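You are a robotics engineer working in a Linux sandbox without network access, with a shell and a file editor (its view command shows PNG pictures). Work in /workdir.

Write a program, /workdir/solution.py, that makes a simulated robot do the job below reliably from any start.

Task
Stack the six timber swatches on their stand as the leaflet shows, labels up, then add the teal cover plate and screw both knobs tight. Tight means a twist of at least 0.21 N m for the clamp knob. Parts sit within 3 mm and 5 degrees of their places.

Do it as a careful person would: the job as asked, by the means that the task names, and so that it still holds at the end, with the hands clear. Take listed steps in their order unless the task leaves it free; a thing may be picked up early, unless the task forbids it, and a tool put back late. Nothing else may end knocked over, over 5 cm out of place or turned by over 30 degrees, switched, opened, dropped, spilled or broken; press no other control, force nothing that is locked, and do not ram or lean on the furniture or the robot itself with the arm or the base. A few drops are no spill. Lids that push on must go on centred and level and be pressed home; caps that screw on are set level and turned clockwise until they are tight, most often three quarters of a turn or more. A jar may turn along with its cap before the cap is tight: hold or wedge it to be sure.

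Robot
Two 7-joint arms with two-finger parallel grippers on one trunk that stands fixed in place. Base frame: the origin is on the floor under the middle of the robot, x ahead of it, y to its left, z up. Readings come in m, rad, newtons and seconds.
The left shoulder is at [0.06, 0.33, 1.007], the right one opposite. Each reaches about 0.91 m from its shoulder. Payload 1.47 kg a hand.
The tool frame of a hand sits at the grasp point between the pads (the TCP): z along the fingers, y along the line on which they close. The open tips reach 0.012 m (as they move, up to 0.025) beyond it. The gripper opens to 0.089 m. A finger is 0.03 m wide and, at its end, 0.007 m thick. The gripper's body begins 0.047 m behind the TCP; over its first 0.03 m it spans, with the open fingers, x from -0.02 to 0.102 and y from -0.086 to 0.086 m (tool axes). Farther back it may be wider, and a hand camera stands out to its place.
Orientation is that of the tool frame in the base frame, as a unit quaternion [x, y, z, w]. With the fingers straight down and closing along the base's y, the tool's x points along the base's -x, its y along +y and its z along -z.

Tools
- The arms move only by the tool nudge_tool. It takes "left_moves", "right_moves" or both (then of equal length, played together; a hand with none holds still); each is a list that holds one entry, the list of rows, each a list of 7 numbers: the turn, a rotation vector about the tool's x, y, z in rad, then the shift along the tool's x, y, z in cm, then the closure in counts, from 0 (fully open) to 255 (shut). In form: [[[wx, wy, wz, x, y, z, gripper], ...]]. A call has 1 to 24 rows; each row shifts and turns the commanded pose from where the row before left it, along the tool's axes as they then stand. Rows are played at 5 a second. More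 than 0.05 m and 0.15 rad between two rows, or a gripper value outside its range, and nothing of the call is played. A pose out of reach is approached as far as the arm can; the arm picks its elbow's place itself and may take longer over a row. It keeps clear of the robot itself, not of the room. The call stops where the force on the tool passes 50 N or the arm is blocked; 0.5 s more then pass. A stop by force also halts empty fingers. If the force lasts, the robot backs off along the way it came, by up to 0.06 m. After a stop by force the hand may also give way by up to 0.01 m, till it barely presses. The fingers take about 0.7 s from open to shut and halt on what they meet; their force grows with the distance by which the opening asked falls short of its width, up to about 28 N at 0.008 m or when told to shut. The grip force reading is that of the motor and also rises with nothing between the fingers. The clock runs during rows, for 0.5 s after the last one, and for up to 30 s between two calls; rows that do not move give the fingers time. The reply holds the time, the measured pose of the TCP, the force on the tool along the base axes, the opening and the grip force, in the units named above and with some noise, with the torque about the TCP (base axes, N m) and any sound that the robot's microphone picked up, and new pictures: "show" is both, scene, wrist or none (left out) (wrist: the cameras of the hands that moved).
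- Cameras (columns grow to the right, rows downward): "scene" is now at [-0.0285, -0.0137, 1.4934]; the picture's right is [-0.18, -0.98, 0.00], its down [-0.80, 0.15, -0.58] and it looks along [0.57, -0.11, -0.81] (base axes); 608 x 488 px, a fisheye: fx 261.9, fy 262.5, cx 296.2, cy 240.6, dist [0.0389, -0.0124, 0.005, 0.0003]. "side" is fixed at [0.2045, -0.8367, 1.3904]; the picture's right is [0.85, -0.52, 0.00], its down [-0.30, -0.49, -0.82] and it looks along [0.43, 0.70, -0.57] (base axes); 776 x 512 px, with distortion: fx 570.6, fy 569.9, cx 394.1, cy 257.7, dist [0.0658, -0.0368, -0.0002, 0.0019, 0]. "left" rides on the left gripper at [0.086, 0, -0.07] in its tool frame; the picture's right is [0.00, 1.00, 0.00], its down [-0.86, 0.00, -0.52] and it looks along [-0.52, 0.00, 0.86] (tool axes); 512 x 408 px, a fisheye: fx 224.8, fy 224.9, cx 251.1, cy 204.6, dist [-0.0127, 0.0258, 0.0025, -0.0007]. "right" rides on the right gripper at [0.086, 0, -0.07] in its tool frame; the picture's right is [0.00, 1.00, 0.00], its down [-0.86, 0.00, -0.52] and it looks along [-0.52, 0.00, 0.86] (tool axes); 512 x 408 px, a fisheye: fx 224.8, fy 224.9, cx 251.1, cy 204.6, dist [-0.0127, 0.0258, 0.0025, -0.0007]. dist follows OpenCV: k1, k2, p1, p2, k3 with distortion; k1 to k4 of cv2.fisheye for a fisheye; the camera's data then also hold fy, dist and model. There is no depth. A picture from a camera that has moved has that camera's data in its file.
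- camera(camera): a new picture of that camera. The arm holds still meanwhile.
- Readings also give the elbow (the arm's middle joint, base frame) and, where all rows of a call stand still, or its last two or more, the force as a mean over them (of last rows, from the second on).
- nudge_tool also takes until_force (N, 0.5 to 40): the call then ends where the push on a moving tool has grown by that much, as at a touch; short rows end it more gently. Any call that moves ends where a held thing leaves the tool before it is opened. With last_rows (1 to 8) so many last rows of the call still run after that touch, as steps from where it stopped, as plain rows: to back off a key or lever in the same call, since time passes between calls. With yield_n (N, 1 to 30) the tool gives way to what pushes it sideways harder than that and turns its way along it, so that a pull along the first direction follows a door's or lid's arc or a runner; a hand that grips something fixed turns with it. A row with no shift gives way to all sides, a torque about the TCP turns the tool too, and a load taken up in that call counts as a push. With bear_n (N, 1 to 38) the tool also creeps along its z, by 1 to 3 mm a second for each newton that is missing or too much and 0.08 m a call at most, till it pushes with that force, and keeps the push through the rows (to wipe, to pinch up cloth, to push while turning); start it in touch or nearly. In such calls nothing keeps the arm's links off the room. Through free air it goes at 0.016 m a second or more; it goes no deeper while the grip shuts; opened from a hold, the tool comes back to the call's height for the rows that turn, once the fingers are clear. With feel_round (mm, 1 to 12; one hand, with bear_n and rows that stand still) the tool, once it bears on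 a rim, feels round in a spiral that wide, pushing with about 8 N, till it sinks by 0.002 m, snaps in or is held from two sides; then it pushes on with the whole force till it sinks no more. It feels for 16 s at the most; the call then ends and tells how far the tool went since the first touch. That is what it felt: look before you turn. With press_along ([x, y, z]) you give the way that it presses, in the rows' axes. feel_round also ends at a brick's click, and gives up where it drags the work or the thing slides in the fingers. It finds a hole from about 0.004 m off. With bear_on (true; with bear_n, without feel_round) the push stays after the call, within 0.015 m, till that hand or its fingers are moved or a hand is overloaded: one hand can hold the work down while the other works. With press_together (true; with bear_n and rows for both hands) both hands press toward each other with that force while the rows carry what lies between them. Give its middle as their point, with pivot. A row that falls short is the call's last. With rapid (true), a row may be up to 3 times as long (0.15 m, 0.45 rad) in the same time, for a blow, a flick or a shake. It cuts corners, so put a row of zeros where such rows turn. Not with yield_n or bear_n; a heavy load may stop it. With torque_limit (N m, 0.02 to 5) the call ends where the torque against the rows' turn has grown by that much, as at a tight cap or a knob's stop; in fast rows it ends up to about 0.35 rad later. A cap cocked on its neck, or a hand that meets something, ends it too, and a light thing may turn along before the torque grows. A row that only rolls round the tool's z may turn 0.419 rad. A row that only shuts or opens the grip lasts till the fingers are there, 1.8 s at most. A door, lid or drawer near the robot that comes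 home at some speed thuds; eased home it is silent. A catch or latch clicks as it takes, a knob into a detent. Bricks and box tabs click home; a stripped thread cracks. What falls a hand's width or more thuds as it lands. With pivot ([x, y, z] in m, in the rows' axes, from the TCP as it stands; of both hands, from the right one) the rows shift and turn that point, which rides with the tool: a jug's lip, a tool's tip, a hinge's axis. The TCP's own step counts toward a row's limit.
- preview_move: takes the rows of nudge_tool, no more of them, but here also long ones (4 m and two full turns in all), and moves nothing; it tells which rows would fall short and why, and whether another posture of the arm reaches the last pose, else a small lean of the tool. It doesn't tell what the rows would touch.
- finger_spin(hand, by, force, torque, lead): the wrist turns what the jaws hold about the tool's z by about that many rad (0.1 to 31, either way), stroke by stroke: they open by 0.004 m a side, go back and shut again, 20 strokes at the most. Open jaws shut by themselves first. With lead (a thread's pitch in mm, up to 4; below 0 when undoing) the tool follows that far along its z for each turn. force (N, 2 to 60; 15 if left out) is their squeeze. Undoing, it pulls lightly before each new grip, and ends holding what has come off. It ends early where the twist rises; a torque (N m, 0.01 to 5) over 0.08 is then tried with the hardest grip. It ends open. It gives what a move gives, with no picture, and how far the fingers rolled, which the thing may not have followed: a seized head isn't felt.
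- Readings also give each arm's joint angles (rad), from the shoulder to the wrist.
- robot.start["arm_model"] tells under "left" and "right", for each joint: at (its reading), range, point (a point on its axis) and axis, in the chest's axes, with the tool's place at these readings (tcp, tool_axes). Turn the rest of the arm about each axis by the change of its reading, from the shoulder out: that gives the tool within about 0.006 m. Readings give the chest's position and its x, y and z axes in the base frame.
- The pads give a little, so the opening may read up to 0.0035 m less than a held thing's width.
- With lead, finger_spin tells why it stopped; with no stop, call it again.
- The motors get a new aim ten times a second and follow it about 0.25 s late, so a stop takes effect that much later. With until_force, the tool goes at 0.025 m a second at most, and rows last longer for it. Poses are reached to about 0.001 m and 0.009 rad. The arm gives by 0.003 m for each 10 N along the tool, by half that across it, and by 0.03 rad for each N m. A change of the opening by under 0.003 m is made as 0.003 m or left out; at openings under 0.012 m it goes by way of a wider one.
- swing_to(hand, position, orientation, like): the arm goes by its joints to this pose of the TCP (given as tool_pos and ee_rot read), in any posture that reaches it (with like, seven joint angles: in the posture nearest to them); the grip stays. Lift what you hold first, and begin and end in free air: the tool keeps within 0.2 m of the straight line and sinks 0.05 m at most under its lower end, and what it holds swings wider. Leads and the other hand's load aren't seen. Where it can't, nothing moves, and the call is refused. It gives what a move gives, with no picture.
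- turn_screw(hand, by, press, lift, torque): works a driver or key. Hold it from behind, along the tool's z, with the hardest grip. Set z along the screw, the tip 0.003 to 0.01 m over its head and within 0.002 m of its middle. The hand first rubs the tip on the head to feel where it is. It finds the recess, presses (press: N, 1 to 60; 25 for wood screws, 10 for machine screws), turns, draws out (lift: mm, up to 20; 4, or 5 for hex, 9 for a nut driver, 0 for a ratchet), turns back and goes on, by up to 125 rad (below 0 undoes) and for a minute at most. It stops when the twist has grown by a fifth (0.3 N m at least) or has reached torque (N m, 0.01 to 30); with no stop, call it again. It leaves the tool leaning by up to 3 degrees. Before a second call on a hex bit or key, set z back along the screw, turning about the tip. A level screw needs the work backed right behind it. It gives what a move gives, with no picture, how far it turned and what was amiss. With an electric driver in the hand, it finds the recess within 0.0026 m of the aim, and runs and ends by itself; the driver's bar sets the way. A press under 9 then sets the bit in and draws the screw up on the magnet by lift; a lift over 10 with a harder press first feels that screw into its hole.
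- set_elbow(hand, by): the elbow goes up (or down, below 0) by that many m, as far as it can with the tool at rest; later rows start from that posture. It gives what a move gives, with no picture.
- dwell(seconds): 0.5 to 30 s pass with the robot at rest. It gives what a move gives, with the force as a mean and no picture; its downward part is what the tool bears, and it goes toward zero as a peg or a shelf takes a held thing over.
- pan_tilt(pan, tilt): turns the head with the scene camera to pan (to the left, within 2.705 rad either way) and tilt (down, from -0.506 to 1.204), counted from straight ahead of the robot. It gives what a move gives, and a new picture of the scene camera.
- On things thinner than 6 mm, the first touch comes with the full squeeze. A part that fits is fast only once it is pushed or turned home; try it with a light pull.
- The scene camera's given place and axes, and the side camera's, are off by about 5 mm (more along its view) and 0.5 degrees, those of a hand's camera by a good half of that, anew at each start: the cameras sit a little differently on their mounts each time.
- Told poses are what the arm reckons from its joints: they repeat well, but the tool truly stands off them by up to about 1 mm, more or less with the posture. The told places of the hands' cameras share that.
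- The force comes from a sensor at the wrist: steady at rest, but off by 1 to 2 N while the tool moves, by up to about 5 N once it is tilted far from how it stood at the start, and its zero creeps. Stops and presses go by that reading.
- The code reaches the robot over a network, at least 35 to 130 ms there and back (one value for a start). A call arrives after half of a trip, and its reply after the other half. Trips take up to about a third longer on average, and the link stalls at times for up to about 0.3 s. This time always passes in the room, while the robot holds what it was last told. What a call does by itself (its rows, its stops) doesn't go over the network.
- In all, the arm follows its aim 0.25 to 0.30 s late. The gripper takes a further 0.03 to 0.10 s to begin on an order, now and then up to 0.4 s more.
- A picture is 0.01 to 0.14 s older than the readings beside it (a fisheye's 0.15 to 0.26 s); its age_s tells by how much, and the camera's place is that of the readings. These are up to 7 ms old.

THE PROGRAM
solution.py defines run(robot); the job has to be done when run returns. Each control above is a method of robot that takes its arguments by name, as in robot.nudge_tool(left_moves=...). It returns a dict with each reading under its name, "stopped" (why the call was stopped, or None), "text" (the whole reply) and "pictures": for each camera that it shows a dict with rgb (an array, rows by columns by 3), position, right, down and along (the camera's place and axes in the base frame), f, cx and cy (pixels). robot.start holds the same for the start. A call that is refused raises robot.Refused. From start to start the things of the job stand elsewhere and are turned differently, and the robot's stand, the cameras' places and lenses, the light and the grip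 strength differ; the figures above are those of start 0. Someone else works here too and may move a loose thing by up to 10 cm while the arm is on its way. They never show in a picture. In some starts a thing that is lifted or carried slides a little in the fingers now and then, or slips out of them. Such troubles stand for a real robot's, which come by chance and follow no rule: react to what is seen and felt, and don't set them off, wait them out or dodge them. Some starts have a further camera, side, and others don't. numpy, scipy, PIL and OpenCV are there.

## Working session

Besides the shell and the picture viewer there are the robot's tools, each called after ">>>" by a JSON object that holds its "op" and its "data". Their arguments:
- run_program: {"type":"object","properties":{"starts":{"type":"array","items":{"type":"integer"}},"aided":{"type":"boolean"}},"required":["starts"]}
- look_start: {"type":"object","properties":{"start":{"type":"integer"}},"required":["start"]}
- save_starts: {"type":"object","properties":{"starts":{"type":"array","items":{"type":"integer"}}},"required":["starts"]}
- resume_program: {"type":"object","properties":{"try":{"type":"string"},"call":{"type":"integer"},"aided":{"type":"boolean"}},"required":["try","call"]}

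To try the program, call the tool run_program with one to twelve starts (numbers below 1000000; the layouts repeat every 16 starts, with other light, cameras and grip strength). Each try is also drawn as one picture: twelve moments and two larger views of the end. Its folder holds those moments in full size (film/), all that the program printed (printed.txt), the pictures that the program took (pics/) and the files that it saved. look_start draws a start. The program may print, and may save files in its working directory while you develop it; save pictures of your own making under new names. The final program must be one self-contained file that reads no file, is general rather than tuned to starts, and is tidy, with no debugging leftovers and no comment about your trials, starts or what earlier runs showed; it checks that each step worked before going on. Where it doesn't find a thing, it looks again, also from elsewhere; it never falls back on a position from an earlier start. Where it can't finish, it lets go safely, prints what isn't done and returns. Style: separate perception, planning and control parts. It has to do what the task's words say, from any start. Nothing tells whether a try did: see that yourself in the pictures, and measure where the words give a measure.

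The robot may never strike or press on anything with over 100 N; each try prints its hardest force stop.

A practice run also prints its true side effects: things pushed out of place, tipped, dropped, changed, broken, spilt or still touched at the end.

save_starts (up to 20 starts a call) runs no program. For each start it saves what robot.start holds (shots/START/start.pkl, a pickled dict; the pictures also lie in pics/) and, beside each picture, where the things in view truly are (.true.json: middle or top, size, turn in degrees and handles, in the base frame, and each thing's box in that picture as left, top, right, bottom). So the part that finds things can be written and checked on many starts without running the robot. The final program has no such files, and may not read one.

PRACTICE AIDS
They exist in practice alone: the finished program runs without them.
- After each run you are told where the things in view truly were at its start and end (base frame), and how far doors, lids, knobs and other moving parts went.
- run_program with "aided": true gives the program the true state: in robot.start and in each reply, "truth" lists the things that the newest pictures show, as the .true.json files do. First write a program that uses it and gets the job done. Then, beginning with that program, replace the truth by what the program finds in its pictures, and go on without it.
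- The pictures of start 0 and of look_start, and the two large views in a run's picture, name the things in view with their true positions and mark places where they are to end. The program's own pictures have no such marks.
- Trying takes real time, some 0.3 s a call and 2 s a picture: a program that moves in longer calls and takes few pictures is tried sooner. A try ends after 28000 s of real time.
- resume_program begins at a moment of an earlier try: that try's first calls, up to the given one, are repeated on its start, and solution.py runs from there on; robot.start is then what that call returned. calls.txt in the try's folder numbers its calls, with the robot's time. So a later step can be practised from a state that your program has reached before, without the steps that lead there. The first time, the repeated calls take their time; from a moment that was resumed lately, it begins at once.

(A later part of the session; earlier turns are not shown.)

```bash
cd /workdir/dev; cat p4_plan.py; cat t7.py
```

```text
# ======================================================================================
# Planning
# ======================================================================================

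SHOULDERS = {"left": np.array([0.06, 0.33, 1.007]), "right": np.array([0.06, -0.33, 1.007])}
ARM_LENGTH, WRIST_OFFSET, HAND_LENGTH = 0.649, 0.076, 0.247
SPARE_REACH = 0.012            # stretch that every planned pose leaves to the arm
MAX_ROLL = 2.5                 # of the hand, either way from pointing its camera away from the shoulder
LEANS = np.radians([0, 12, 24, 36])
FINGER_HALF_WIDTH = 0.015
FINGER_LIFT = 0.0010           # of the shut fingertips over the foot of what they hold
JAW_PLAY = 0.014               # how much wider than a part the jaws open around it
HOVER = 0.08                   # height over a grip from which the hand looks at the part


def spare_reach(side, tools):
    """How much stretch the arm has left at tool poses of shape (..., 4, 4)."""
    wrist = tools[..., :3, 3] - HAND_LENGTH * tools[..., :3, 2] - SHOULDERS[side]
    along = (wrist * tools[..., :3, 2]).sum(-1)
    across = np.sqrt((wrist ** 2).sum(-1) - along ** 2)
    return ARM_LENGTH - np.hypot(along, across - WRIST_OFFSET)


def heading(side, tools):
    """Direction from the shoulder to the tool."""
    return np.arctan2(tools[..., 1, 3] - SHOULDERS[side][1], tools[..., 0, 3] - SHOULDERS[side][0])


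def roll(side, tools):
    """The hand's turn from pointing its camera away from the shoulder; the last joint follows it."""
    return wrap(np.arctan2(tools[..., 0, 1], -tools[..., 1, 1]) - heading(side, tools))


def reachable(side, tools):
    """Whether the arm reaches these poses and the hovering places above them; a hand that leans far rolls little."""
    spare = np.minimum(spare_reach(side, tools), spare_reach(side, shifted(tools, HOVER * UP)))
    return (spare > SPARE_REACH) & (np.abs(roll(side, tools)) < np.where(tools[..., 2, 2] < -0.75, MAX_ROLL, 1.0))


def plain_posture(side, tool):
    """About the joint angles with which an arm is at a pose with its elbow straight up."""
    sign = 1 if side == "right" else -1
    return np.array([sign * heading(side, tool), 0.0, 0.0, 1.9, 0.0, 1.3, -sign * roll(side, tool)])


def above(tool, height):
    """The place from which a grip is approached: as nearly over it as the plane of the pads allows."""
    return shifted(tool, height * unit(UP - tool[2, 1] * tool[:3, 1]))


def path(side, start, end, step, start_roll=None):
    """Evenly spaced tool poses on the straight way to `end`; the hand never rolls across its joint's stop."""
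    start_roll = roll(side, start) if start_roll is None else start_roll
    swing = heading(side, end) + roll(side, end) - heading(side, start) - start_roll
    rest = turn_between(level((0, 0, 0), swing) @ start, end)
    shift = end[:3, 3] - start[:3, 3]
    count = max(1, int(np.ceil(max(np.linalg.norm(shift) / step, (abs(swing) + np.linalg.norm(rest)) / 0.14))))
    turned = shifted(start, -start[:3, 3])
    return np.array([level(start[:3, 3] + share * shift, share * swing) @ turned @ rigid(turn=share * rest)
                     for share in np.arange(1, count + 1) / count])


def looks_at(pose):
    """Hands and tool poses from which a place on the bench is seen closely from three sides."""
    place = np.array([*pose[:2, 3], BENCH_HEIGHT + 0.16])
    side = "right" if place[1] < 0.08 else "left"
    looks = []
    for turn in (0.0, 1.3, -1.3):
        yaw = heading(side, pose) + turn
        tool = hand_pose(place - level((0, 0, 0), yaw)[:3, 0] * 0.03, yaw)
        while spare_reach(side, tool) < SPARE_REACH:
            tool = shifted(tool, 0.01 * unit((SHOULDERS[side] - place) * (1, 1, 0)))
        looks.append((side, tool))
    return looks


# ---- Room for the hand ----

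def hand_points(gap):
    """Points on the outside of the fingers, the gripper's body and the wrist, in the tool frame."""
    tip = tip_reach(gap)
    fingers = [(x, side * (gap / 2 + y), tip - back) for x in (-FINGER_HALF_WIDTH, 0, FINGER_HALF_WIDTH)
               for side in (-1, 1) for y, back in ((0, 0), (0.007, 0), (0.012, 0.02), (0.03, 0.045))]
    body = [(x, y, z) for z, rear in ((-0.047, -0.02), (-0.077, -0.045))
            for x in np.linspace(rear, 0.102, 6) for y in np.linspace(-1, 1, 7) * (gap / 2 + 0.045)]
    wrist = [(x, y, z) for z, radius in ((-0.14, 0.052), (-HAND_LENGTH, WRIST_OFFSET + 0.052))
             for x, y in polygon(radius, 12)]
    return np.array(fingers + body + wrist)


def clearance(points, solids):
    """The least distance from each set of points, of shape (..., points, 3), to any of the boxes."""
    least = np.full(points.shape[:-2], 1.0)
    for pose, low, high in solids:
        local = apply(inverse(pose), points)
        least = np.minimum(least, np.linalg.norm(local - np.clip(local, low, high), axis=-1).min(-1))
    return least


def stand_solids(stand):
    """The stand with all the room that its finished stack takes."""
    return [solid(SHAPES["stand"], stand), *(solid(SHAPES[name], stand @ seat(name)) for name in LAYERS + KNOBS)]


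def surroundings(scene, name, margin):
    """An upright box round a part in any pose, that much wider than it."""
    pose = scene.poses[name]
    frame = level(pose[:3, 3], yaw_of(pose))
    rims = apply(inverse(frame) @ pose, SHAPES[name].rims)
    return frame, rims.min(0) - (margin, margin, 0.15), rims.max(0) + (margin, margin, 0.15)


def obstacles(scene, but=()):
    """Everything on the bench, the studs included."""
    return scene.solids(but) + scene.studs()


def crossing_height(side, start, end, points, bench, solids):
    """The lowest TCP height at which the hand and its load, given as points, pass well over everything."""
    way = carried(np.concatenate([[start], path(side, start, end, 0.02)]), points)
    over_tcp = way - np.linspace(start[2, 3], end[2, 3], len(way))[:, None, None] * UP
    lowest = bench + 0.03 - over_tcp[..., 2].min()
    for height in lowest + np.arange(0, 0.14, 0.01):
        if clearance(over_tcp + height * UP, solids).min() > 0.014:
            break
    return height


# ---- Grips, given as tool poses in the part's frame ----

def grip_at(shape, x, yaw, lean):
    """A grip across a part, with the lowest corner of the fingertips just above its foot."""
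    tips = (x, 0, FINGER_LIFT + FINGER_HALF_WIDTH * np.sin(lean) - shape.height)
    return hand_pose(tips, yaw, lean) @ rigid((0, 0, -tip_reach(shape.width)))


def stacking_grips(name):
    """Upright grips with which a part goes down the studs; the gripper's body must pass them."""
    shape = SHAPES[name]
    studs_stand_out = STUD_HEIGHT - seat(name)[2, 3] > 0.055
    x = max(0.0, shape.holes[-1] + 0.037) if studs_stand_out else 0.0
    return shape.turns @ grip_at(shape, x, 0, 0)


def span(shape, grip):
    """How wide a part is between the jaws."""
    return np.ptp(shape.rims @ grip[:3, 1])


def grip_offsets(shape):
    return [x for x in (0, -0.025, 0.025, -0.05, 0.05, -0.075, 0.075) if abs(x) < max(shape.length / 2 - 0.02, 0.001)]


def moving_grips(name):
    """All grips that serve to move a part that lies flat, the surest first."""
    shape = SHAPES[name]
    yaws = np.arange(0, 2 * np.pi - 0.01, min(shape.symmetry, np.pi))
    options = sorted(product(grip_offsets(shape), LEANS), key=lambda o: abs(o[0]) + 0.08 * o[1])
    return [grip_at(shape, x, yaw, lean) for x, lean in options for yaw in yaws]


def rescuing_grips(name, pose, bench):
    """Grips on two faces of a part in any pose. First come those that can set it down most nearly level."""
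    shape, options = SHAPES[name], []
    if name in KNOBS:
        axes, points = np.pad(polygon(1.0, 8), ((0, 0), (0, 1))), [(0, 0, 0), (0, 0, 0.005)]
    else:
        axes, points = np.vstack([np.eye(3)[1:], -np.eye(3)[1:]]), [(x, 0, 0) for x in grip_offsets(shape)]
    for axis in (axis for axis in axes if abs(pose[2, :3] @ axis) < 0.72):
        down = unit(axis * (pose[2, :3] @ axis) - pose[2, :3])
        facing = np.eye(4)
        facing[:3, :3] = np.column_stack([np.cross(axis, down), axis, down])
        width = span(shape, facing)
        hand = np.vstack([hand_points(width + JAW_PLAY), hand_points(width + 0.005)])
        for point, lean, depth in product(points, np.radians(np.arange(-20, 51, 10)), (0.005, 0.002, -0.001)):
            tips = shifted(facing, shape.middle + point) @ rigid(turn=(0, lean, 0))
            grip = tips @ rigid((0, 0, depth - tip_reach(width)))
            over_bench = apply(pose @ grip, hand)[:, 2].min() > bench + 0.001
            if over_bench and clearance(apply(grip, hand), [solid(shape, np.eye(4))]) > 0:
                slant = abs(np.arcsin(grip[0, 2])) * (name in LAYERS)
                cost = 3 * tilt_of(resting_pose(shape, grip)) + slant + 10 * abs(point[0]) - 60 * depth - 60 * point[2]
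                options.append((cost, grip))
    return [grip for _, grip in sorted(options, key=lambda option: option[0])]


def grip_room(side, width, tools, solids):
    """Free room at each tool pose around a hand that is open for this width; nothing where the arm does not reach."""
    return reachable(side, tools) * clearance(carried(tools, hand_points(width + JAW_PLAY)), solids)


def plan_stacking_grip(scene, name):
    """The grip with which the right hand can take a part straight to the studs, if there is one."""
    grips = stacking_grips(name)
    tools = scene.poses[name] @ grips
    room = grip_room("right", SHAPES[name].width, tools, obstacles(scene, but=(name,)))
    merit = np.minimum(room, 0.01) - 0.001 * np.abs(roll("right", tools))
    return grips[np.argmax(merit + (room > 0.002))] if room.max() > 0.002 else None


# ---- Moving parts over the bench ----

ATTITUDES = rigid(turn=np.radians(np.mgrid[-120:121:5, -120:121:5, 0:1].reshape(3, -1).T))


def resting_pose(shape, grip):
    """The most level pose in which a hand with this grip can let a part go, relative to where it then comes to lie."""
    ahead, sideways, along = (ATTITUDES[:, 2] @ grip[:, :3]).T
    lean = np.arctan2(ahead, -along)
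    possible = (np.abs(sideways) < 0.6) & (lean > -0.44) & (lean < 1.5)
    poses = shifted(ATTITUDES[possible], shape.middle) @ rigid(-shape.middle)
    foot = carried(poses, shape.rims)[..., 2].min(1)
    hand = carried(poses @ grip, hand_points(span(shape, grip)))[..., 2].min(1) - FINGER_LIFT
    best = np.argmin(tilt_of(poses) - 5 * foot + 200 * np.maximum(foot - hand - 0.004, 0))
    pivot = min(shape.rims, key=lambda point: apply(poses[best], point)[2])
    return shifted(poses[best], (*(pivot - apply(poses[best], pivot))[:2], -shape.height - min(foot[best], hand[best])))


class FreeSpots:
    """The places on the bench where a part can lie, outside the given boxes, for the right hand to take upright."""

    def __init__(self, scene, name, pose, keep_clear):
        shape = self.shape = SHAPES[name]
        self.others = obstacles(scene, but=(name,))
        reserved = self.others + keep_clear
        swings = np.radians(np.arange(-180, 180, 15)) if name in LAYERS else np.zeros(1)
        grid = np.array([rigid((x, y, 0)) for x in np.arange(0.42, 0.8, 0.0125) for y in np.arange(-0.6, 0.35, 0.0125)])
        spots = grid[:, None] @ np.array([level((0, 0, scene.bench + shape.height), yaw_of(pose) + s) for s in swings])
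        spots, swings = spots.reshape(-1, 4, 4), np.tile(swings, len(grid))
        final = spots[:, None] @ stacking_grips(name)
        keep = spare_reach("right", shifted(final[:, 0], HOVER * UP)) > SPARE_REACH + 0.008
        keep &= depth_inside(scene.outline, carried(spots, np.pad(shape.outline, ((0, 0), (0, 1))))).min(-1) > 0.012
        spots, swings, final = spots[keep], swings[keep], final[keep]
        room = clearance(carried(spots, shape.rims), reserved)
        self.spots, swings, final, room = (values[room > 0.004] for values in (spots, swings, final, room))
        self.room = np.minimum(room, grip_room("right", shape.width, final, reserved).max(-1))
        self.effort = np.linalg.norm(self.spots[:, :2, 3] - pose[:2, 3], axis=1) + 0.04 * np.abs(swings)
        if name != scene.next_part():      # a part that has to wait keeps off the ground that both hands reach
            self.effort += 0.6 * ramp(self.spots[:, 1, 3], -0.12, -0.02)

    def best(self, side, grip, least_room):
        """The pose in which a hand with this grip lets the part go at the roomiest of the near spots, or None."""
        rest = resting_pose(self.shape, grip)
        for turn in self.shape.turns:
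            places = self.spots @ turn @ rest
            usable = np.minimum(self.room, grip_room(side, span(self.shape, grip), places @ grip, self.others))
            if np.any(usable > least_room):
                return places[np.argmax(np.minimum(usable, 0.018) - 0.03 * self.effort + (usable > least_room))]
        return None


def plan_move(scene, name, keep_clear):
    """How to bring a part to a free spot: (hand, grip, the pose to let it go in), or None."""
    pose = scene.poses[name]
    may_cover = [surroundings(scene, name, 0.015)] if name in scene.fallen and scene.missing() else []
    free = FreeSpots(scene, name, pose, keep_clear + may_cover)
    grips = rescuing_grips(name, pose, scene.bench) if name in scene.fallen else moving_grips(name)
    for least_room, grip, side in product((0.005, 0.001), grips, ("right", "left")):
        if grip_room(side, span(SHAPES[name], grip), pose @ grip, free.others) > least_room:
            place = free.best(side, grip, least_room + 0.003)
            if place is not None:
                return side, grip, place
    return None


def plan_slide(scene, name):
    """How to draw a part into the open with the shut fingertips on its top: (hand, tool pose, shift), or None."""
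    shape, pose, others = SHAPES[name], scene.poses[name], obstacles(scene, but=(name,))
    middle = apply(pose, shape.middle)
    flat = scene.lying(name, level(middle, yaw_of(pose)))
    core = shape.rims - 0.004 * np.sign(shape.rims - shape.middle) * (1, 1, 0)
    core = np.vstack([core, apply(inverse(flat) @ pose, core)])
    beside = [box for box in others if clearance(apply(flat, core), [box]) > 0]
    shifts = np.arange(0.01, 0.155, 0.01)[:, None, None] * np.pad(polygon(1.0, 24), ((0, 0), (0, 1)))
    ends = shifted(flat, shifts)
    free = np.minimum.accumulate(clearance(carried(ends, core), beside)) > 0
    free &= depth_inside(scene.outline, carried(ends, shape.rims)).min(-1) > 0.005
    free &= np.linalg.norm(shifts, axis=-1) > 0.015
    shifts, ends = shifts[free], ends[free]
    tools = ends[:, None] @ np.array(moving_grips(name))
    room = np.maximum(*(grip_room(side, shape.width, tools, others).max(1) for side in SHOULDERS))
    room = np.minimum(room, clearance(carried(ends, shape.rims), beside) + 0.003)
    top = middle + UP / np.abs(pose[2, :3] / (shape.length, shape.width, shape.height)).max() / 2
    touches = [hand_pose(top, yaw, lean) @ rigid((FINGER_HALF_WIDTH * (lean > 0), 0, -tip_reach(0.0)))
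               for lean in (0.0, 0.45, 0.9) for yaw in (0.0, 0.8, -0.8, 1.6, -1.6)]
    for shift in sorted(shifts[room > 0.006], key=np.linalg.norm):
        for touch, side in product(touches, ("right", "left")):
            way = shifted(touch, np.linspace(0, 1, 8)[:, None] * shift)
            if reachable(side, way).all() and clearance(carried(way, hand_points(0.0)), others).min() > 0:
                return side, touch, shift
    return None


def plan_clearing(scene, name, keep_clear):
    """The nearest loose part that can be moved well away from one that it hems in, and its move; or None."""
    gaps = {other: clearance(apply(pose, SHAPES[other].rims), [surroundings(scene, name, 0.0)])
            for other, pose in scene.poses.items() if other not in (name, "stand")}
    for other in sorted(gaps, key=gaps.get):
        covered = name in scene.fallen and gaps[other] == 0
        if gaps[other] < 0.07 and not covered:
            if move := plan_move(scene, other, [*keep_clear, surroundings(scene, name, 0.075)]):
                return other, move
    return None


# ---- Moving the stand ----

def building_reach(stand):
    """Spare reach of the upright right hand at the worst of the places where it builds the stack."""
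    tools = [stand @ hand_pose((x, 0, STUD_HEIGHT + 0.045), 0) for x in (STUD_X[0], 0.01)]
    return spare_reach("right", np.array(tools)).min()


def dragged(stand, direction, length, swivel):
    """The stand's poses, a centimetre apart, while it is drawn by its inner stud.

    The stud is off the middle, so the stand trails round it; `swivel` is 1 if the jaws let it turn freely.
    """
    poses, gyration = [stand], 0.07
    for _ in range(round(length / 0.01)):
        stud = apply(poses[-1], (STUD_X[1], 0, 0))
        lever = stud - poses[-1][:3, 3]
        turn = swivel * np.cross(lever, 0.01 * direction)[2] / (gyration ** 2 + lever @ lever)
        poses.append(level(stud + 0.01 * direction, yaw_of(poses[-1]) + turn) @ rigid((-STUD_X[1], 0, 0)))
    return poses


def in_the_way(scene, stands):
    """The loose parts that the stand would touch at any of these poses, or hem in at the last ones."""
    plates = [solid(SHAPES["stand"], stand) for stand in stands]
    neighbours = stand_solids(stands[-1]) + stand_solids(stands[-2])

    def hemmed_in(name, pose):
        tools = pose @ np.array([grip for grip in moving_grips(name) if tilt_of(grip) > np.pi - 0.3])
        return clearance(carried(tools, hand_points(SHAPES[name].width + JAW_PLAY)), neighbours).max() < 0.004

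    return [name for name, pose in scene.poses.items() if name != "stand" and
            (clearance(apply(pose, SHAPES[name].rims), plates) < 0.005 or hemmed_in(name, pose))]


def plan_drag(scene):
    """The shift of the inner stud that brings the stand within reach and the poses that it may pass; or None."""
    stand, plans = scene.poses["stand"], []
    for bearing in np.radians(np.arange(150, 241, 10)):
        direction = np.array([np.cos(bearing), np.sin(bearing), 0.0])
        reaches = [building_reach(pose) for pose in dragged(stand, direction, 0.25, 0.6)]
        if max(reaches) > SPARE_REACH + 0.012:
            length = 0.01 * np.argmax(np.array(reaches) > SPARE_REACH + 0.012)
            ways = [dragged(stand, direction, length, swivel)[1:] for swivel in (0.3, 0.9)]
            swept = [pose for pair in zip(*ways) for pose in pair]
            hindrance = sum(0.03 if name in KNOBS or name == "cover" else 0.08 for name in in_the_way(scene, swept))
            plans.append((length + hindrance, length * direction, swept))
    return min(plans, key=lambda plan: plan[0])[1:] if plans else None


STAND_BACK = rigid((0, 0, -0.08))      # from a hold on the stand to where the hand looks at it


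def stand_grip(scene):
    """The tool pose and opening that take the stand by its inner stud or, once that is covered, across the stack."""
    stand, lean = scene.poses["stand"], np.radians(30)
    if len(scene.stacked) > 4:
        return stand @ hand_pose((0.018, 0, 0.029), np.pi, lean) @ rigid((0, 0, -tip_reach(0.05))), FULL_GAP - 0.01
    stack = seat(scene.stacked[-1])[2, 3] if scene.stacked else 0.0
    place = apply(stand, (STUD_X[1], 0, max(STUD_HEIGHT - 0.022, stack + 0.034)))
    return hand_pose(place, wrap(yaw_of(stand) + np.pi / 2, np.pi), lean), 0.028


def plan_push(stand, home):
    """The tool pose, in the stand's frame, with both open fingertips on the stack's flank to push it home; or None."""
    across = (home - stand)[:3, 3] @ stand[:3, 1]
    side = np.sign(across)
    corner = hand_pose((-0.015, -side * SHAPES["cedar"].width / 2, 0.03), side * np.pi / 2, np.radians(40))
    push = corner @ rigid((-FINGER_HALF_WIDTH, 0, -tip_reach(FULL_GAP)))
    return push if abs(across) > 0.012 and reachable("right", np.array([stand, home]) @ push).all() else None


from dv import *
import time
def draw(sc,swept=()):
    im=np.full((600,1200,3),255,np.uint8)
    P=lambda p: np.round(np.stack([(0.5-p[:,1])*1000,(1.0-p[:,0])*1000],1)).astype(np.int32)
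    cv2.polylines(im,[P(sc.outline)],True,(200,150,0),1)
    for T in swept: cv2.polylines(im,[P(apply(T,np.c_[SHAPES['stand'].outline,np.zeros(4)]))],True,(200,200,200),1)
    for n,T in sc.poses.items():
        o=SHAPES[n].outline; cv2.polylines(im,[P(apply(T,np.c_[o,np.zeros(len(o))]))],True,(0,0,0),2); cv2.putText(im,n[:5],tuple(P(T[None,:3,3])[0]),0,.5,(0,0,255))
    return im
ims=[]
for s in range(16):
    sc=Scene(); sc.poses=truth(s); sc.outline=rectangle(.515,.96,-.7,.475); t0=time.time(); out=[]
    shift,swept=plan_drag(sc); home=sc.poses['stand']
    for n in in_the_way(sc,swept):
        p=plan_move(sc,n,[b for p in swept for b in stand_solids(p)])
        if p is None: out.append(n+' NONE'); continue
        out.append('%s>%s%.0f'%(n[:3],p[0][0],180-np.degrees(tilt_of(p[1])))); sc.poses[n]=p[2]
    sc.poses['stand']=dragged(sc.poses['stand'],unit(shift),np.linalg.norm(shift),.6)[-1]
    ims.append(cv2.resize(draw(sc,swept),None,fx=.4,fy=.4,interpolation=cv2.INTER_AREA)); out.append('|')
    for n in LAYERS+KNOBS:
        if plan_stacking_grip(sc,n) is None:
            p=plan_move(sc,n,stand_solids(sc.poses["stand"]))
            if p is None: out.append(n+' NONE')
            else:
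                out.append('%s>%s%.0f,%.0f(%.2f %.2f %.0f)'%(n[:3],p[0][0],180-np.degrees(tilt_of(p[1])),1000*apply(p[1],(0,0,.023))[0],*p[2][:2,3],np.degrees(yaw_of(p[2])))); sc.poses[n]=p[2]
                assert plan_stacking_grip(sc,n) is not None
        del sc.poses[n]; sc.stacked.append(n)
    print(s,'%.1fs'%(time.time()-t0),shift[:2].round(3),' '.join(out))
```

```bash
cd /workdir/dev; cat p5_control.py; sed -n 1,290p p6_job.py
```

```text
# ======================================================================================
# Control
# ======================================================================================

class Arm:
    """One arm with its gripper and hand camera."""

    def __init__(self, robot, side):
        self.robot, self.side = robot, side
        self.reading = robot.start
        self.aim = self.pose           # the commanded pose, from which rows count
        self.opening = FULL_GAP        # as asked for
        self.mount = np.zeros(6)

    def read(self, key):
        return self.reading[f"{self.side}_{key}"]

    @property
    def pose(self):
        return rigid(self.read("tool_pos"), Rotation.from_quat(self.read("ee_rot")).as_rotvec())

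    @property
    def gap(self):
        return self.read("finger_gap")

    @property
    def twisted(self):
        """Whether the arm has drifted so far from its plain posture that a joint may get to its end."""
        return np.abs(self.read("joint angles") - plain_posture(self.side, self.pose))[[0, 2, 4]].max() > 1.1

    def follow(self, reading, aim):
        """Takes in a reply; false if the tool was stopped or fell short, and so stays where it is."""
        self.reading = reading
        astray = np.linalg.norm((aim - self.pose)[:3, 3]) > 0.012 or np.linalg.norm(turn_between(aim, self.pose)) > 0.08
        held_back = np.linalg.norm(self.read("ft_force")) > 4
        there = not reading["stopped"] and "out of reach" not in reading["text"] and (held_back or not astray)
        self.aim = aim if there else self.pose
        return there

    def play(self, poses, **options):
        """Plays one row to each pose; false if the tool does not get to the last."""
        closure = 255 * (1 - self.opening / FULL_GAP)
        for first in range(0, len(poses), 24):
            chain = [self.aim, *poses[first:first + 24]]
            rows = [[*turn_between(a, b).tolist(), *(100 * (inverse(a) @ b)[:3, 3]).tolist(), closure]
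                    for a, b in zip(chain, chain[1:])]
            if not self.follow(self.robot.nudge_tool(**{f"{self.side}_moves": [rows]}, **options), chain[-1]):
                return False
        return True

    def move(self, target, step=0.035, rest=0, **options):
        """Goes straight to a pose, `step` metres a row, and stays for `rest` rows; false if it does not get there."""
        joint = self.read("joint angles")[6] * (1 if self.side == "left" else -1)
        poses = path(self.side, self.aim, target, step, joint + wrap(roll(self.side, self.aim) - joint))
        done = self.play([*poses, *[target] * rest], **options) #dbg
        trace_move(self, target, options) #dbg
        return done #dbg
        return self.play([*poses, *[target] * rest], **options)

    def swing(self, target):
        """Goes to a pose high over the bench by the joints, into the plain posture."""
        try:
            self.follow(self.robot.swing_to(hand=self.side, position=target[:3, 3].tolist(),
                                            orientation=Rotation.from_matrix(target[:3, :3]).as_quat().tolist(),
                                            like=plain_posture(self.side, target).tolist()), target)
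            trace_move(self, target, {"swing": 1}) #dbg
        except self.robot.Refused:
            note("SWING REFUSED") #dbg
            self.move(target)

    def rise(self, height, **options):
        return self.move(shifted(self.aim, height * UP), **options)

    def settle(self, target, point=(0, 0, 0), tolerance=0.0004):
        """Goes to a pose and corrects what a point that rides with the tool misses it by, sideways."""
        for _ in range(4):
            if not self.move(target, step=0.004, rest=3):
                return
            miss = apply(self.pose, point) - apply(target, point)
            if np.linalg.norm(turn_between(self.pose, target)) > 0.012:
                self.aim = self.pose
            elif np.linalg.norm(miss[:2]) > tolerance or abs(miss[2]) > 2 * tolerance:
                self.aim = shifted(self.aim, 0.7 * miss)
            else:
                return

    def jaws(self, opening):
        self.opening = min(opening, FULL_GAP)
        self.play([self.aim])

    def drag(self, shift, force):
        """Moves over the bench while bearing down on what the fingertips touch."""
        press = dict(bear_n=force, press_along=(-self.aim[2, :3]).tolist())
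        self.play([self.aim] * 3, **press)
        self.aim = self.pose
        self.move(shifted(self.aim, shift), step=0.0065, **press)
        self.aim = self.pose

    def feel_round(self, force, width):
        """Bears down with the held part and circles it until it sinks onto a stud."""
        self.play([self.aim], bear_n=force, feel_round=1000 * width)
        self.aim = self.pose

    def spin(self, turn, torque):
        """Screws what lies between the fingers down by an angle; false if it ended early."""
        self.reading = self.robot.finger_spin(hand=self.side, by=turn, force=30, torque=torque,
                                              lead=float(np.sign(turn)) * 1000 * THREAD_PITCH)
        self.aim, self.opening = self.pose, self.gap
        note("spin", self.reading["stopped"], self.reading.get("fingers rolled"), self.pose[:3, 3], tilt_of(self.pose)) #dbg
        return not self.reading["stopped"]

    def twist(self, turn):
        """Rolls the hand clockwise, as seen from above, and returns the torque against that."""
        self.play([self.aim @ rigid(turn=(0, 0, turn))] * 3)
        return self.read("ft_torque")[2]

    def look(self):
        """A picture taken at rest."""
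        self.play([self.aim] * 2, show="wrist")
        view = View(self.reading["pictures"][self.side], self.pose, self.gap, self.mount) #dbg
        keep_view(self, view) #dbg
        return view #dbg
        return View(self.reading["pictures"][self.side], self.pose, self.gap, self.mount)


# ======================================================================================
# The job
# ======================================================================================

MOST_STEPS, MOST_SETBACKS = 120, 35
TIGHT, TWIST_AIM = 0.21, 0.28      # N m; the aim leaves room for the sensor's noise
PARKED = {"left": hand_pose((0.42, 0.40, 1.02), 0), "right": hand_pose((0.42, -0.42, 1.02), 0)}
OVERHEAD = {"left": hand_pose((0.56, 0.25, 1.02), 0), "right": hand_pose((0.56, -0.30, 1.02), 0)}
SURVEY = [(side, hand_pose((0.56, y, 0.96), 0, np.radians(25)))
          for side, y in (("left", 0.16), ("right", -0.42), ("right", -0.13))]
CALIBRATION = {"right": [hand_pose((0.66, -0.16, 0.90), yaw) for yaw in np.radians([110, 0, -110])],
               "left": [hand_pose((0.68, 0.20, 0.89), yaw) for yaw in np.radians([80, -80])]}
CLOSER_LOOKS = [[(side, hand_pose((0.62, y, 0.92), yaw, np.radians(15))) for yaw in (0.0, 0.9, -0.9)]
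                for side, y in (("right", -0.25), ("right", -0.05), ("right", -0.48), ("left", 0.08), ("left", 0.28))]
OVER_STAND = hand_pose((0, 0, STUD_HEIGHT + 0.045), 0)


class Unfinished(Exception):
    """The job cannot go on."""


class Setback(Exception):
    """A step has gone wrong; the job goes on from the state that this has left."""


@dataclass
class Load:
    """A part in a hand, with its pose in the tool frame."""
    name: str
    pose: np.ndarray
    fallen: bool                   # it was not taken from lying flat

    @property
    def shape(self):
        return SHAPES[self.name]

    @property
    def width(self):
        return span(self.shape, inverse(self.pose))


class Job:
    def __init__(self, robot):
        self.arms = {side: Arm(robot, side) for side in SHOULDERS}
        self.right = self.arms["right"]
        self.active = None             # the arm that is out over the bench
        self.load = None
        self.scene = Scene()
        self.tight = []
        self.misses = Counter()        # tries at a grip since the last one that worked, per part
        self.home = None               # where the stand stood before it was drawn closer
        self.measured = None           # the stand's pose as last measured from straight above

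    def work(self):
        self.survey()
        steps = setbacks = 0
        while len(self.tight) < len(KNOBS):
            checkpoint(self, "%04d" % DBG["calls"]) #dbg
            if steps > MOST_STEPS or setbacks > MOST_SETBACKS:
                raise Unfinished("too much has gone wrong")
            steps += 1
            try:
                self.next_step()
            except Setback as setback:
                print(f"Setback: {setback}.")
                setbacks += 1
        checkpoint(self, "%04d" % DBG["calls"]) #dbg
        if self.home is not None:
            self.return_stand()

    def next_step(self):
        scene, name = self.scene, self.scene.next_part()
        loose = [knob for knob in KNOBS if knob in scene.stacked and knob not in self.tight]
        if self.load:
            self.put_away()
        elif scene.fallen and "stand" in scene.poses:
            self.rescue(scene.uppermost_fallen())
        elif scene.missing():
            self.locate()
        elif building_reach(scene.poses["stand"]) < SPARE_REACH:
            self.draw_stand_closer()
        elif self.measured is not scene.poses["stand"]:
            self.measure_stand()
        elif loose:
            self.screw_down(loose[0])
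        elif self.misses[name] > 2 or (grip := plan_stacking_grip(scene, name)) is None:
            self.move_aside(name, stand_solids(scene.poses["stand"]))
        else:
            self.pick(self.right, name, grip)
            self.stack()

    def undone(self):
        return [f"the {name} is not on the stand" for name in LAYERS + KNOBS if name not in self.scene.stacked] + \
               [f"the {name} is not tight" for name in KNOBS if name in self.scene.stacked and name not in self.tight]

    # ---- Getting about ----

    def go(self, arm, target, **options):
        """A straight move through free air."""
        chaos(self, arm, target) #dbg
        arrived = np.allclose(target, arm.aim) or arm.move(target, **options)
        self.check_load(arm)
        if not arrived:
            arm.rise(0.04)
            self.untwist(arm)
            raise Setback(f"the {arm.side} hand was stopped on its way")

    def untwist(self, arm):
        """Where an arm has become twisted, takes its hand up and back and swings it into the plain posture."""
        if arm.twisted:
            note("UNTWIST", arm.side, arm.read("joint angles")) #dbg
            arm.rise(0.06)
            back = 0.06 * unit((SHOULDERS[arm.side] - arm.aim[:3, 3]) * (1, 1, 0))
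            arm.move(shifted(arm.aim, back + (OVERHEAD[arm.side] - arm.aim)[2, 3] * UP))
            arm.swing(OVERHEAD[arm.side])

    def travel(self, arm, target):
        """Takes a hand over everything to a pose; the other hand makes room first."""
        if self.active not in (None, arm):
            self.park()
        self.active = arm
        if not self.load:
            self.untwist(arm)
        if distance(arm.aim, target) > 0.012 or np.linalg.norm(turn_between(arm.aim, target)) > 0.1:
            if self.load:
                points = np.vstack([hand_points(arm.gap), apply(self.load.pose, self.load.shape.rims)])
                height = crossing_height(arm.side, arm.aim, target, points, self.scene.bench, obstacles(self.scene))
                heights = max(height, arm.aim[2, 3]), height
            else:
                heights = [max(self.scene.bench + STUD_HEIGHT + 0.05, pose[2, 3]) for pose in (arm.aim, target)]
            for pose, height in zip((arm.aim, target), heights):
                self.go(arm, shifted(pose, (height - pose[2, 3]) * UP))
        self.go(arm, target)

    def park(self):
        if self.active:
            self.travel(self.active, PARKED[self.active.side])
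            self.active = None

    def look_from(self, side, pose, opening=FULL_GAP):
        """A picture from a tool pose; the jaws open wider only once they are there."""
        arm = self.arms[side]
        arm.opening = min(arm.opening, opening)
        self.travel(arm, pose)
        if opening > arm.opening:
            arm.jaws(opening)
        return arm.look()

    # ---- Finding things ----

    def survey(self):
        """Finds the parts, and calibrates both hand cameras and the bench height on them."""
        if self.scene.outline is not None: return #dbg
        for side, arm in self.arms.items():
            arm.swing(PARKED[side])
        views = {"left": [], "right": []}
        for side, pose in SURVEY:
            views[side].append(self.look_from(side, pose))
            if side == "left" or len(views[side]) == 2:
                views[side] += [self.look_from(side, pose) for pose in CALIBRATION[side]]
        self.scene.find_missing(views["left"][:1] + views["right"][:2])
        if self.scene.missing():
            self.scene.find_missing(views["left"][1:] + views["right"][2:])
        for side, spread in (("right", 0.002), ("left", 0.0003)):
            self.scene.bench = calibrate(views[side], self.scene.poses, self.scene.bench, spread)
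            note("calibrated", side, self.arms[side].mount * 1000, self.scene.bench, np.median(np.abs(calibrate.dbg[1])), len(calibrate.dbg[2])) #dbg
        if self.scene.missing():
            self.scene.find_missing(views["left"] + views["right"])

    def locate(self):
        """Looks for the missing parts where they were last and then all over the bench, until one turns up."""
        scene = self.scene

        def suspected():
            return [looks_at(scene.last_seen[name]) for name in scene.missing() if name in scene.last_seen]

        for looks in [*suspected(), SURVEY[::-1], *CLOSER_LOOKS]:
            if self.search(looks) or any(self.search(closer) for closer in suspected()):
                return
        raise Unfinished(f"the {scene.missing()[0]} is nowhere to be seen")

    def search(self, looks):
        """Takes these looks; true as soon as they show a missing part."""
        scene, views = self.scene, []
        for side, pose in looks:
            views.append(self.look_from(side, pose))
            if scene.find_missing(views[-1:]):
                return True
        scene.track_stand(views)
        if any(scene.find_fallen(name, views) for name in scene.missing() if name != "stand"):
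            return True
        for view in views:
            scene.forget_moved(view)
        return scene.find_missing(views)

    def update(self, view):
        """Takes in what a view shows of the other parts. A fallen part may cover others, so those are not given up."""
        if not self.scene.missing() and not self.scene.fallen:
            self.scene.forget_moved(view)
        if self.scene.missing():
            self.scene.find_missing([view])

    def recognise(self, name, view):
        """Measures a part from close by and checks that it is still about where it was."""
        scene, before, fallen = self.scene, self.scene.poses[name], name in self.scene.fallen
        if not scene.confirm(name, view):
            scene.lose(name)
        self.update(view)
        now = scene.poses.get(name)
        if now is None or fallen != (name in scene.fallen) or distance(before, now) > 0.012 or \
                abs(wrap(yaw_of(before) - yaw_of(now), SHAPES[name].symmetry)) > 0.4:
            raise Setback(f"the {name} is not where it was")

    # ---- Taking and putting down ----

    def check_load(self, arm):
        if self.load and arm.gap < self.load.width - 0.008:
            load, self.load = self.load, None
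            note("SLIPPED", load.name, arm.gap, (arm.pose @ load.pose)[:3, 3], np.degrees(yaw_of(arm.pose @ load.pose))) #dbg
            self.scene.lose(load.name, arm.pose @ load.pose)
            arm.rise(0.03)
            raise Setback(f"the {load.name} slipped out of the fingers")

    def grasp(self, arm, name, grip):
        """Shuts the fingers on a part, and checks by feel and by sight that they hold it as meant."""
        shape, scene = SHAPES[name], self.scene
        width = span(shape, grip)
        self.misses[name] += 1
        self.recognise(name, self.look_from(arm.side, above(scene.poses[name] @ grip, HOVER), width + JAW_PLAY))
        target = scene.poses[name] @ grip
        if clearance(apply(target, hand_points(width + JAW_PLAY)), obstacles(scene, but=(name,))) <= 0:
            raise Setback(f"something is in the way of the {name}")
        self.go(arm, above(target, 0.028))
        if scene.is_still_there(name, arm.look()) and \
                (arm.move(target, step=0.005, until_force=4) or arm.pose[2, 3] < target[2, 3] + 0.002):
            arm.settle(target, tolerance=0.0007)
            arm.jaws(0.0)
            note("gripped", name, arm.gap, arm.read("ft_force"), diff(target, arm.pose)) #dbg
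            load = Load(name, inverse(grip), name in scene.fallen)
            load.pose[[0, 2], 3] = (inverse(arm.pose) @ scene.poses[name])[[0, 2], 3]
            if abs(arm.gap - width) < 0.004 and (load.fallen or is_plausible(shape, self.fit_load(arm.look(), load))):
                scene.take(name)
                self.load, self.misses[name] = load, 0
                return
            arm.jaws(max(arm.gap, width) + JAW_PLAY)
        arm.move(above(arm.aim, 0.05))
        scene.lose(name)
        raise Setback(f"the fingers missed the {name}")

    def pick(self, arm, name, grip):
        self.grasp(arm, name, grip)
        self.go(arm, shifted(arm.aim, 0.03 * UP), step=0.015)

    @staticmethod
    def fit_load(view, load):
        """Finds how a held part sits between the fingers now."""
        fit = fit_held(load.shape, view.tool @ load.pose, view)
        note("held", load.name, diff(view.tool @ load.pose, fit.pose), "%.2f %.2f" % (fit.support(), fit.support(*LENGTHWISE)), show(fit)) #dbg
        if is_plausible(load.shape, fit):
            load.pose = inverse(view.tool) @ fit.pose
        return fit

    def measure_load(self, arm):
        """Looks at the held part anew; returns the picture, and whether the part could be made out."""
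        view = arm.look()
        self.check_load(arm)
        return view, not self.load.fallen and is_plausible(self.load.shape, self.fit_load(view, self.load))

    def put_down(self, arm, place):
        """Lets the held part go at a pose on the bench; it is looked for anew unless it is sure to lie there."""
        load, scene = self.load, self.scene
        self.travel(arm, shifted(place @ inverse(load.pose), 0.03 * UP))
        _, seen = self.measure_load(arm)
        target = place @ inverse(load.pose)
        if seen:
            self.go(arm, shifted(target, 0.012 * UP))
        arm.move(shifted(target, -0.004 * UP), step=0.003, until_force=3)
        self.check_load(arm)
        if seen and arm.pose[2, 3] < target[2, 3] + 0.004:
            scene.poses[load.name] = scene.lying(load.name, arm.pose @ load.pose)
        else:
            scene.lose(load.name, arm.pose @ load.pose)
        self.load = None
        arm.jaws(max(load.width + JAW_PLAY, 0.04))
        arm.move(shifted(arm.aim, (0.1 if load.fallen else 0.05) * unit(UP - arm.aim[:3, 2])))

    def move_aside(self, name, keep_clear):
        """Brings a part to a spot outside these boxes that is good to take it from, or first makes room for that."""
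        move = plan_move(self.scene, name, keep_clear)
        if (move is None or self.misses[name] > 3) and (slide := plan_slide(self.scene, name)):
```

```bash
cd /workdir/dev; sed -n 290,580p p6_job.py
```

```text
        if (move is None or self.misses[name] > 3) and (slide := plan_slide(self.scene, name)):
            self.slide_part(name, *slide)
        elif move:
            self.move_part(name, *move)
        elif clearing := plan_clearing(self.scene, name, keep_clear):
            self.move_part(clearing[0], *clearing[1])
        else:
            raise Unfinished(f"there is no way to get at the {name}")

    def move_part(self, name, side, grip, place):
        note("move", name, side, "lean", 180 - np.degrees(tilt_of(self.scene.poses[name] @ grip)), "x", grip[0, 3], "to", place[:3, 3], np.degrees(yaw_of(place)), "tilt", np.degrees(tilt_of(place)), "hand", 180 - np.degrees(tilt_of(place @ grip))) #dbg
        self.pick(self.arms[side], name, grip)
        self.put_down(self.arms[side], place)

    def slide_part(self, name, side, touch, shift):
        """Draws a part that the fingers do not get around into the open."""
        arm, self.misses[name] = self.arms[side], 0
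        note("slide", name, side, touch[:3, 3], shift) #dbg
        self.travel(arm, shifted(touch, STUD_HEIGHT * UP))
        arm.jaws(0.0)
        self.go(arm, shifted(touch, 0.02 * UP))
        if not arm.move(shifted(touch, -0.005 * UP), step=0.003, until_force=2):
            arm.drag(shift, 4)
        self.scene.lose(name, shifted(self.scene.poses[name], shift))
        arm.rise(0.04)

    def rescue(self, name):
        """Lays a fallen part flat on the bench or, if it hangs on the studs in its turn, slides it down them."""
        scene = self.scene
        if name in LAYERS and scene.on_studs(name, scene.poses[name]):
            along = scene.poses["stand"][:3, 0] @ scene.poses[name][:3, :3]
            self.grasp(self.right, name, max(stacking_grips(name), key=lambda grip: along @ grip[:3, 0]))
            self.right.move(self.over_seat(self.foot_height()), step=0.002)
            self.seat_layer()
        else:
            self.move_aside(name, stand_solids(scene.poses["stand"]))

    def put_away(self):
        """Frees the hand of a part that cannot go on as planned."""
        arm, scene, load = self.active, self.scene, self.load
        if not load:
            return
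        arm.rise(max(scene.bench + STUD_HEIGHT + 0.05 - arm.aim[2, 3], 0.005), step=0.01)
        view, _ = self.measure_load(arm)
        if "stand" not in scene.poses:
            scene.find_missing([view], but=load.name)
        stand = stand_solids(scene.poses["stand"] if "stand" in scene.poses else scene.last_seen["stand"])
        place = FreeSpots(scene, load.name, arm.pose @ load.pose, stand).best(arm.side, inverse(load.pose), 0.001)
        if place is None:
            raise Unfinished(f"there is no room to put the {load.name} down")
        self.put_down(arm, place)

    # ---- The stand ----

    def measure_stand(self, view=None):
        """Measures the stand from straight above, and evens out the scatter between such measurements."""
        scene, earlier = self.scene, self.measured
        self.recognise("stand", view or self.look_from("right", scene.poses["stand"] @ OVER_STAND))
        if earlier is not None:
            shift, turn = (inverse(earlier) @ scene.poses["stand"])[:3, 3], turn_between(earlier, scene.poses["stand"])
            if np.linalg.norm(shift[:2]) < 0.0012 and np.linalg.norm(turn) < 0.008:
                scene.poses["stand"] = earlier @ rigid(0.3 * shift, 0.3 * turn)
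        self.measured = scene.poses["stand"]

    def draw_stand_closer(self):
        """Clears a part out of the stand's way or, once that is free, draws the stand closer."""
        arm, scene = self.right, self.scene
        if (plan := plan_drag(scene)) is None:
            raise Unfinished("the stand cannot be brought within reach")
        shift, swept = plan
        note("drag", shift, in_the_way(scene, swept), building_reach(scene.poses["stand"])) #dbg
        if hindrances := in_the_way(scene, swept):
            return self.move_aside(hindrances[0], [box for pose in swept for box in stand_solids(pose)])
        self.recognise("stand", self.look_from("right", stand_grip(scene)[0] @ STAND_BACK))
        if scene.missing() or in_the_way(scene, swept):
            return
        if self.home is None:
            self.home = scene.poses["stand"]
        grip, opening = stand_grip(scene)
        arm.opening = opening
        self.go(arm, grip @ rigid((0, 0, -0.055)))
        if arm.move(grip, step=0.005, until_force=4):
            arm.jaws(0.0)
            arm.move(shifted(grip, shift + 0.008 * unit(shift)), step=0.005)
            arm.move(arm.pose)
            arm.jaws(opening)
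        arm.move(arm.aim @ STAND_BACK)
        arm.jaws(FULL_GAP)
        scene.poses["stand"] = dragged(scene.poses["stand"], unit(shift), np.linalg.norm(shift), 0.6)[-1]
        view = arm.look()
        if not scene.confirm("stand", view):
            scene.lose("stand")
        self.update(view)

    def return_stand(self):
        """Pushes the finished stand back until it is seen to be about where it stood."""
        arm, scene = self.right, self.scene
        scene.lose("stand")
        for _ in range(3):
            self.locate()
            stand = scene.poses["stand"]
            note("returned", diff(self.home, stand)) #dbg
            if (push := plan_push(stand, self.home)) is None:
                return
            self.travel(arm, stand @ push @ STAND_BACK)
            self.go(arm, stand @ push @ rigid((0, 0, -0.015)))
            arm.move(stand @ push, step=0.005)
            arm.move(self.home @ push, step=0.005, until_force=25)
            arm.move(arm.aim @ STAND_BACK)
            scene.lose("stand", self.home)

    # ---- Stacking ----

    def over_seat(self, height):
        """The tool pose with the held part lined up on the studs, its foot at that height over the stand's plate."""
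        place = seat(self.load.name)
        place[2, 3] = height + self.load.shape.height
        held = max(self.load.pose @ self.load.shape.turns, key=lambda pose: pose[0, 0])
        return self.scene.poses["stand"] @ place @ inverse(held)

    def foot_height(self):
        """How high the held part's foot is over the stand's plate, at its holes."""
        return apply(inverse(self.scene.poses["stand"]) @ self.right.pose @ self.load.pose, self.load.shape.foot)[2]

    def stack(self):
        """Puts the held part onto the studs, after a look from beside them at both."""
        arm, scene, load = self.right, self.scene, self.load
        aside = -(0.075 + load.shape.width / 2) * scene.poses["stand"][:3, 1]
        self.travel(arm, shifted(self.over_seat(STUD_HEIGHT + 0.015), aside))
        view, seen = self.measure_load(arm)
        if not seen and load.name in LAYERS:
            raise Setback(f"the {load.name} has shifted in the fingers")
        if scene.stand_has_moved(view, [solid(load.shape, view.tool @ load.pose)]):
            scene.lose("stand")
            raise Setback("the stand is not where it was")
        self.go(arm, self.over_seat(STUD_HEIGHT + 0.012))
        if load.name in KNOBS:
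            self.start_knob()
        else:
            self.thread()
            self.seat_layer()

    def leave_on_studs(self):
        load, self.load = self.load, None
        self.scene.stacked.append(load.name)
        self.right.jaws(load.width + JAW_PLAY)

    def try_holes(self, floor):
        """Lines the held part up over the studs and lowers it gently; true if its foot gets below that height."""
        arm = self.right
        self.measure_load(arm)
        arm.settle(self.over_seat(STUD_HEIGHT + 0.004), apply(self.load.pose, self.load.shape.foot))
        self.check_load(arm)
        arm.move(self.over_seat(floor - 0.006), step=0.002, until_force=2.5)
        self.check_load(arm)
        if self.foot_height() >= floor: note("BLOCKED", self.load.name, self.foot_height() * 1000) #dbg
        return self.foot_height() < floor

    def feel_for_holes(self, floor, force, width):
        """Circles the held part where it has caught; true if its foot sinks below that height."""
        self.right.feel_round(force, width)
        self.check_load(self.right)
        note("felt", width, self.foot_height() * 1000, 1000 * (self.right.pose - self.over_seat(self.foot_height()))[:2, 3], self.right.read("ft_force"), (self.right.reading["stopped"] or "")[:90]) #dbg
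        return self.foot_height() < floor

    def thread(self):
        """Gets the held layer over the stud tips and the shoulders below them; wide circles would drag the stand."""
        name = self.load.name
        floor = max(STUD_HEIGHT - 0.017, seat(name)[2, 3] - SHAPES[name].height + 0.003)
        if self.try_holes(floor):
            return
        for width in (0.001, 0.001, 0.002):
            if self.feel_for_holes(floor, 4, 0.002 if self.foot_height() > STUD_HEIGHT - 0.002 else width):
                return
        self.measured = None
        raise Setback(f"the {name} does not go onto the studs")

    def seat_layer(self):
        """Slides the held layer down the studs until it rests, lets go, and checks from above that it sits."""
        arm, scene, name = self.right, self.scene, self.load.name
        rest = seat(name)[2, 3] - SHAPES[name].height
        for _ in range(5):
            chaos(self, arm, shifted(arm.aim, (rest + .004 - self.foot_height()) * UP), True) #dbg
            arm.rise(rest - 0.003 - self.foot_height(), step=0.004, until_force=5)
            self.check_load(arm)
            note("lowered", name, (self.foot_height() - rest) * 1000, arm.read("ft_force")) #dbg
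            if self.foot_height() < rest + 0.002:
                break
            self.measure_load(arm)
            arm.move(self.over_seat(self.foot_height() + 0.001), step=0.002)
        self.leave_on_studs()
        arm.rise(STUD_HEIGHT + 0.035 - seat(name)[2, 3])
        view = self.look_from("right", scene.poses["stand"] @ OVER_STAND)
        scene.track_stand([view])
        if not scene.shows_seated(name, view, scene.poses["stand"], play=0.0025):
            scene.lose(name, scene.place_of(name))
            raise Setback(f"the {name} does not sit in its place")
        self.measure_stand(view)

    # ---- The knobs ----

    def start_knob(self):
        """Sets the held knob on its stud, feeling round for it if need be; there the thread catches it."""
        arm, floor = self.right, STUD_HEIGHT - 0.0035
        self.measured = None           # feeling round may shift the stand
        for width in (0.002, 0.003, 0.003):
            if self.try_holes(floor) or self.feel_for_holes(floor, 6, width):
                self.leave_on_studs()
                arm.rise(0.035)
                return
            arm.rise(0.008, step=0.003, until_force=5)
        raise Setback(f"the {self.load.name} does not go onto its stud")

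    def knob_grip(self, name, knob, hand_roll):
        """The upright grip on two flats of a knob on its stud, about at that roll of the hand."""
        yaw = heading("right", knob) + hand_roll
        yaw += wrap(yaw_of(knob) - yaw, KNOB.symmetry)
        height = max(knob[2, 3], self.scene.place_of(name)[2, 3]) + 0.0018
        return level((*knob[:2, 3], height), yaw) @ grip_at(KNOB, 0, 0, 0)

    def sight_knob(self, name):
        """Looks at a knob on its stud, from higher if the hand shades it; returns its pose and how far it has to go."""
        arm, place = self.right, self.scene.place_of(name)
        arm.opening = KNOB.width + JAW_PLAY
        for height, turn in ((0.035, 0.0), (0.06, 0.0), (0.06, 1.0), (0.06, 2.0)):
            over = hand_pose(place[:3, 3] + height * UP, yaw_of(place) + turn)
            if distance(arm.aim, place) < 0.01:
                self.go(arm, shifted(arm.aim, (over[2, 3] - arm.aim[2, 3]) * UP))
            self.travel(arm, over)
            if (knob := self.scene.knob_on_stud(name, arm.look())) is not None:
                return knob, knob[2, 3] - place[2, 3]
        self.scene.lose(name, place)
        self.measured = None
        raise Setback(f"the {name} is not seen on its stud")

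    def take_knob(self, grip):
        """Brings the open fingers down around a knob."""
        arm = self.right
        over = shifted(grip, (arm.aim[2, 3] - grip[2, 3]) * UP)
        self.go(arm, over)
        arm.settle(over, tolerance=0.0015)
        if not arm.move(grip, step=0.004, until_force=4):
            arm.rise(0.02)
            raise Setback("the fingers do not get around the knob")
        arm.settle(grip)

    def screw_down(self, name):
        """Spins a knob down its stud, checks that it is down, and tightens it."""
        arm = self.right
        knob, left = self.sight_knob(name)
        if left > 0.0015:
            self.take_knob(self.knob_grip(name, knob, 0.0))
            for turn in range(1, int(left / THREAD_PITCH) + 3):
                if not arm.spin(2 * np.pi, 0.2):
                    break
                arm.settle(self.knob_grip(name, level(knob[:3, 3] - turn * THREAD_PITCH * UP, yaw_of(arm.pose)),
                                          roll("right", arm.pose)))
            knob, left = self.sight_knob(name)
            if left > 0.003:
                raise Setback(f"the {name} has not gone down its stud")
        self.take_knob(self.knob_grip(name, knob, 1.2))
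        twist = self.tighten()
        print(f"The {name} took a twist of {twist:.2f} N m.")
        if twist > TIGHT + 0.035:
            self.tight.append(name)
        arm.rise(0.03)

    def tighten(self):
        """Turns the knob between the fingers slowly to the twist aimed at; returns the greatest steady twist."""
        arm = self.right
        zero = np.mean([arm.twist(0.0) for _ in range(4)])
        arm.jaws(0.0)
        gap, twists, greatest = arm.gap, [], 0.0
        while greatest < TWIST_AIM and roll("right", arm.aim) > -1.7 and arm.gap < gap + 0.001:
            twists.append(arm.twist(0.05 if greatest > 0.12 else 0.1) - zero)
            greatest = max(greatest, sum(twists[-4:]) / 4)
        note("twists", zero, np.round(twists, 2).tolist(), gap, arm.gap, arm.read("ft_force")) #dbg
        arm.jaws(KNOB.width + JAW_PLAY)
        return greatest


def run(robot):
    job = Job(robot)
    job = resume(job, robot) #dbg
    for stage in (job.work, job.put_away, job.park):
        try:
            stage()
        except (Unfinished, Setback, robot.Refused) as trouble:
            print(f"Stopping: {trouble}.")
    undone = "; ".join(job.undone())
    print(f"Not done: {undone}." if undone else "The stack is built and both knobs are tight.")
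```

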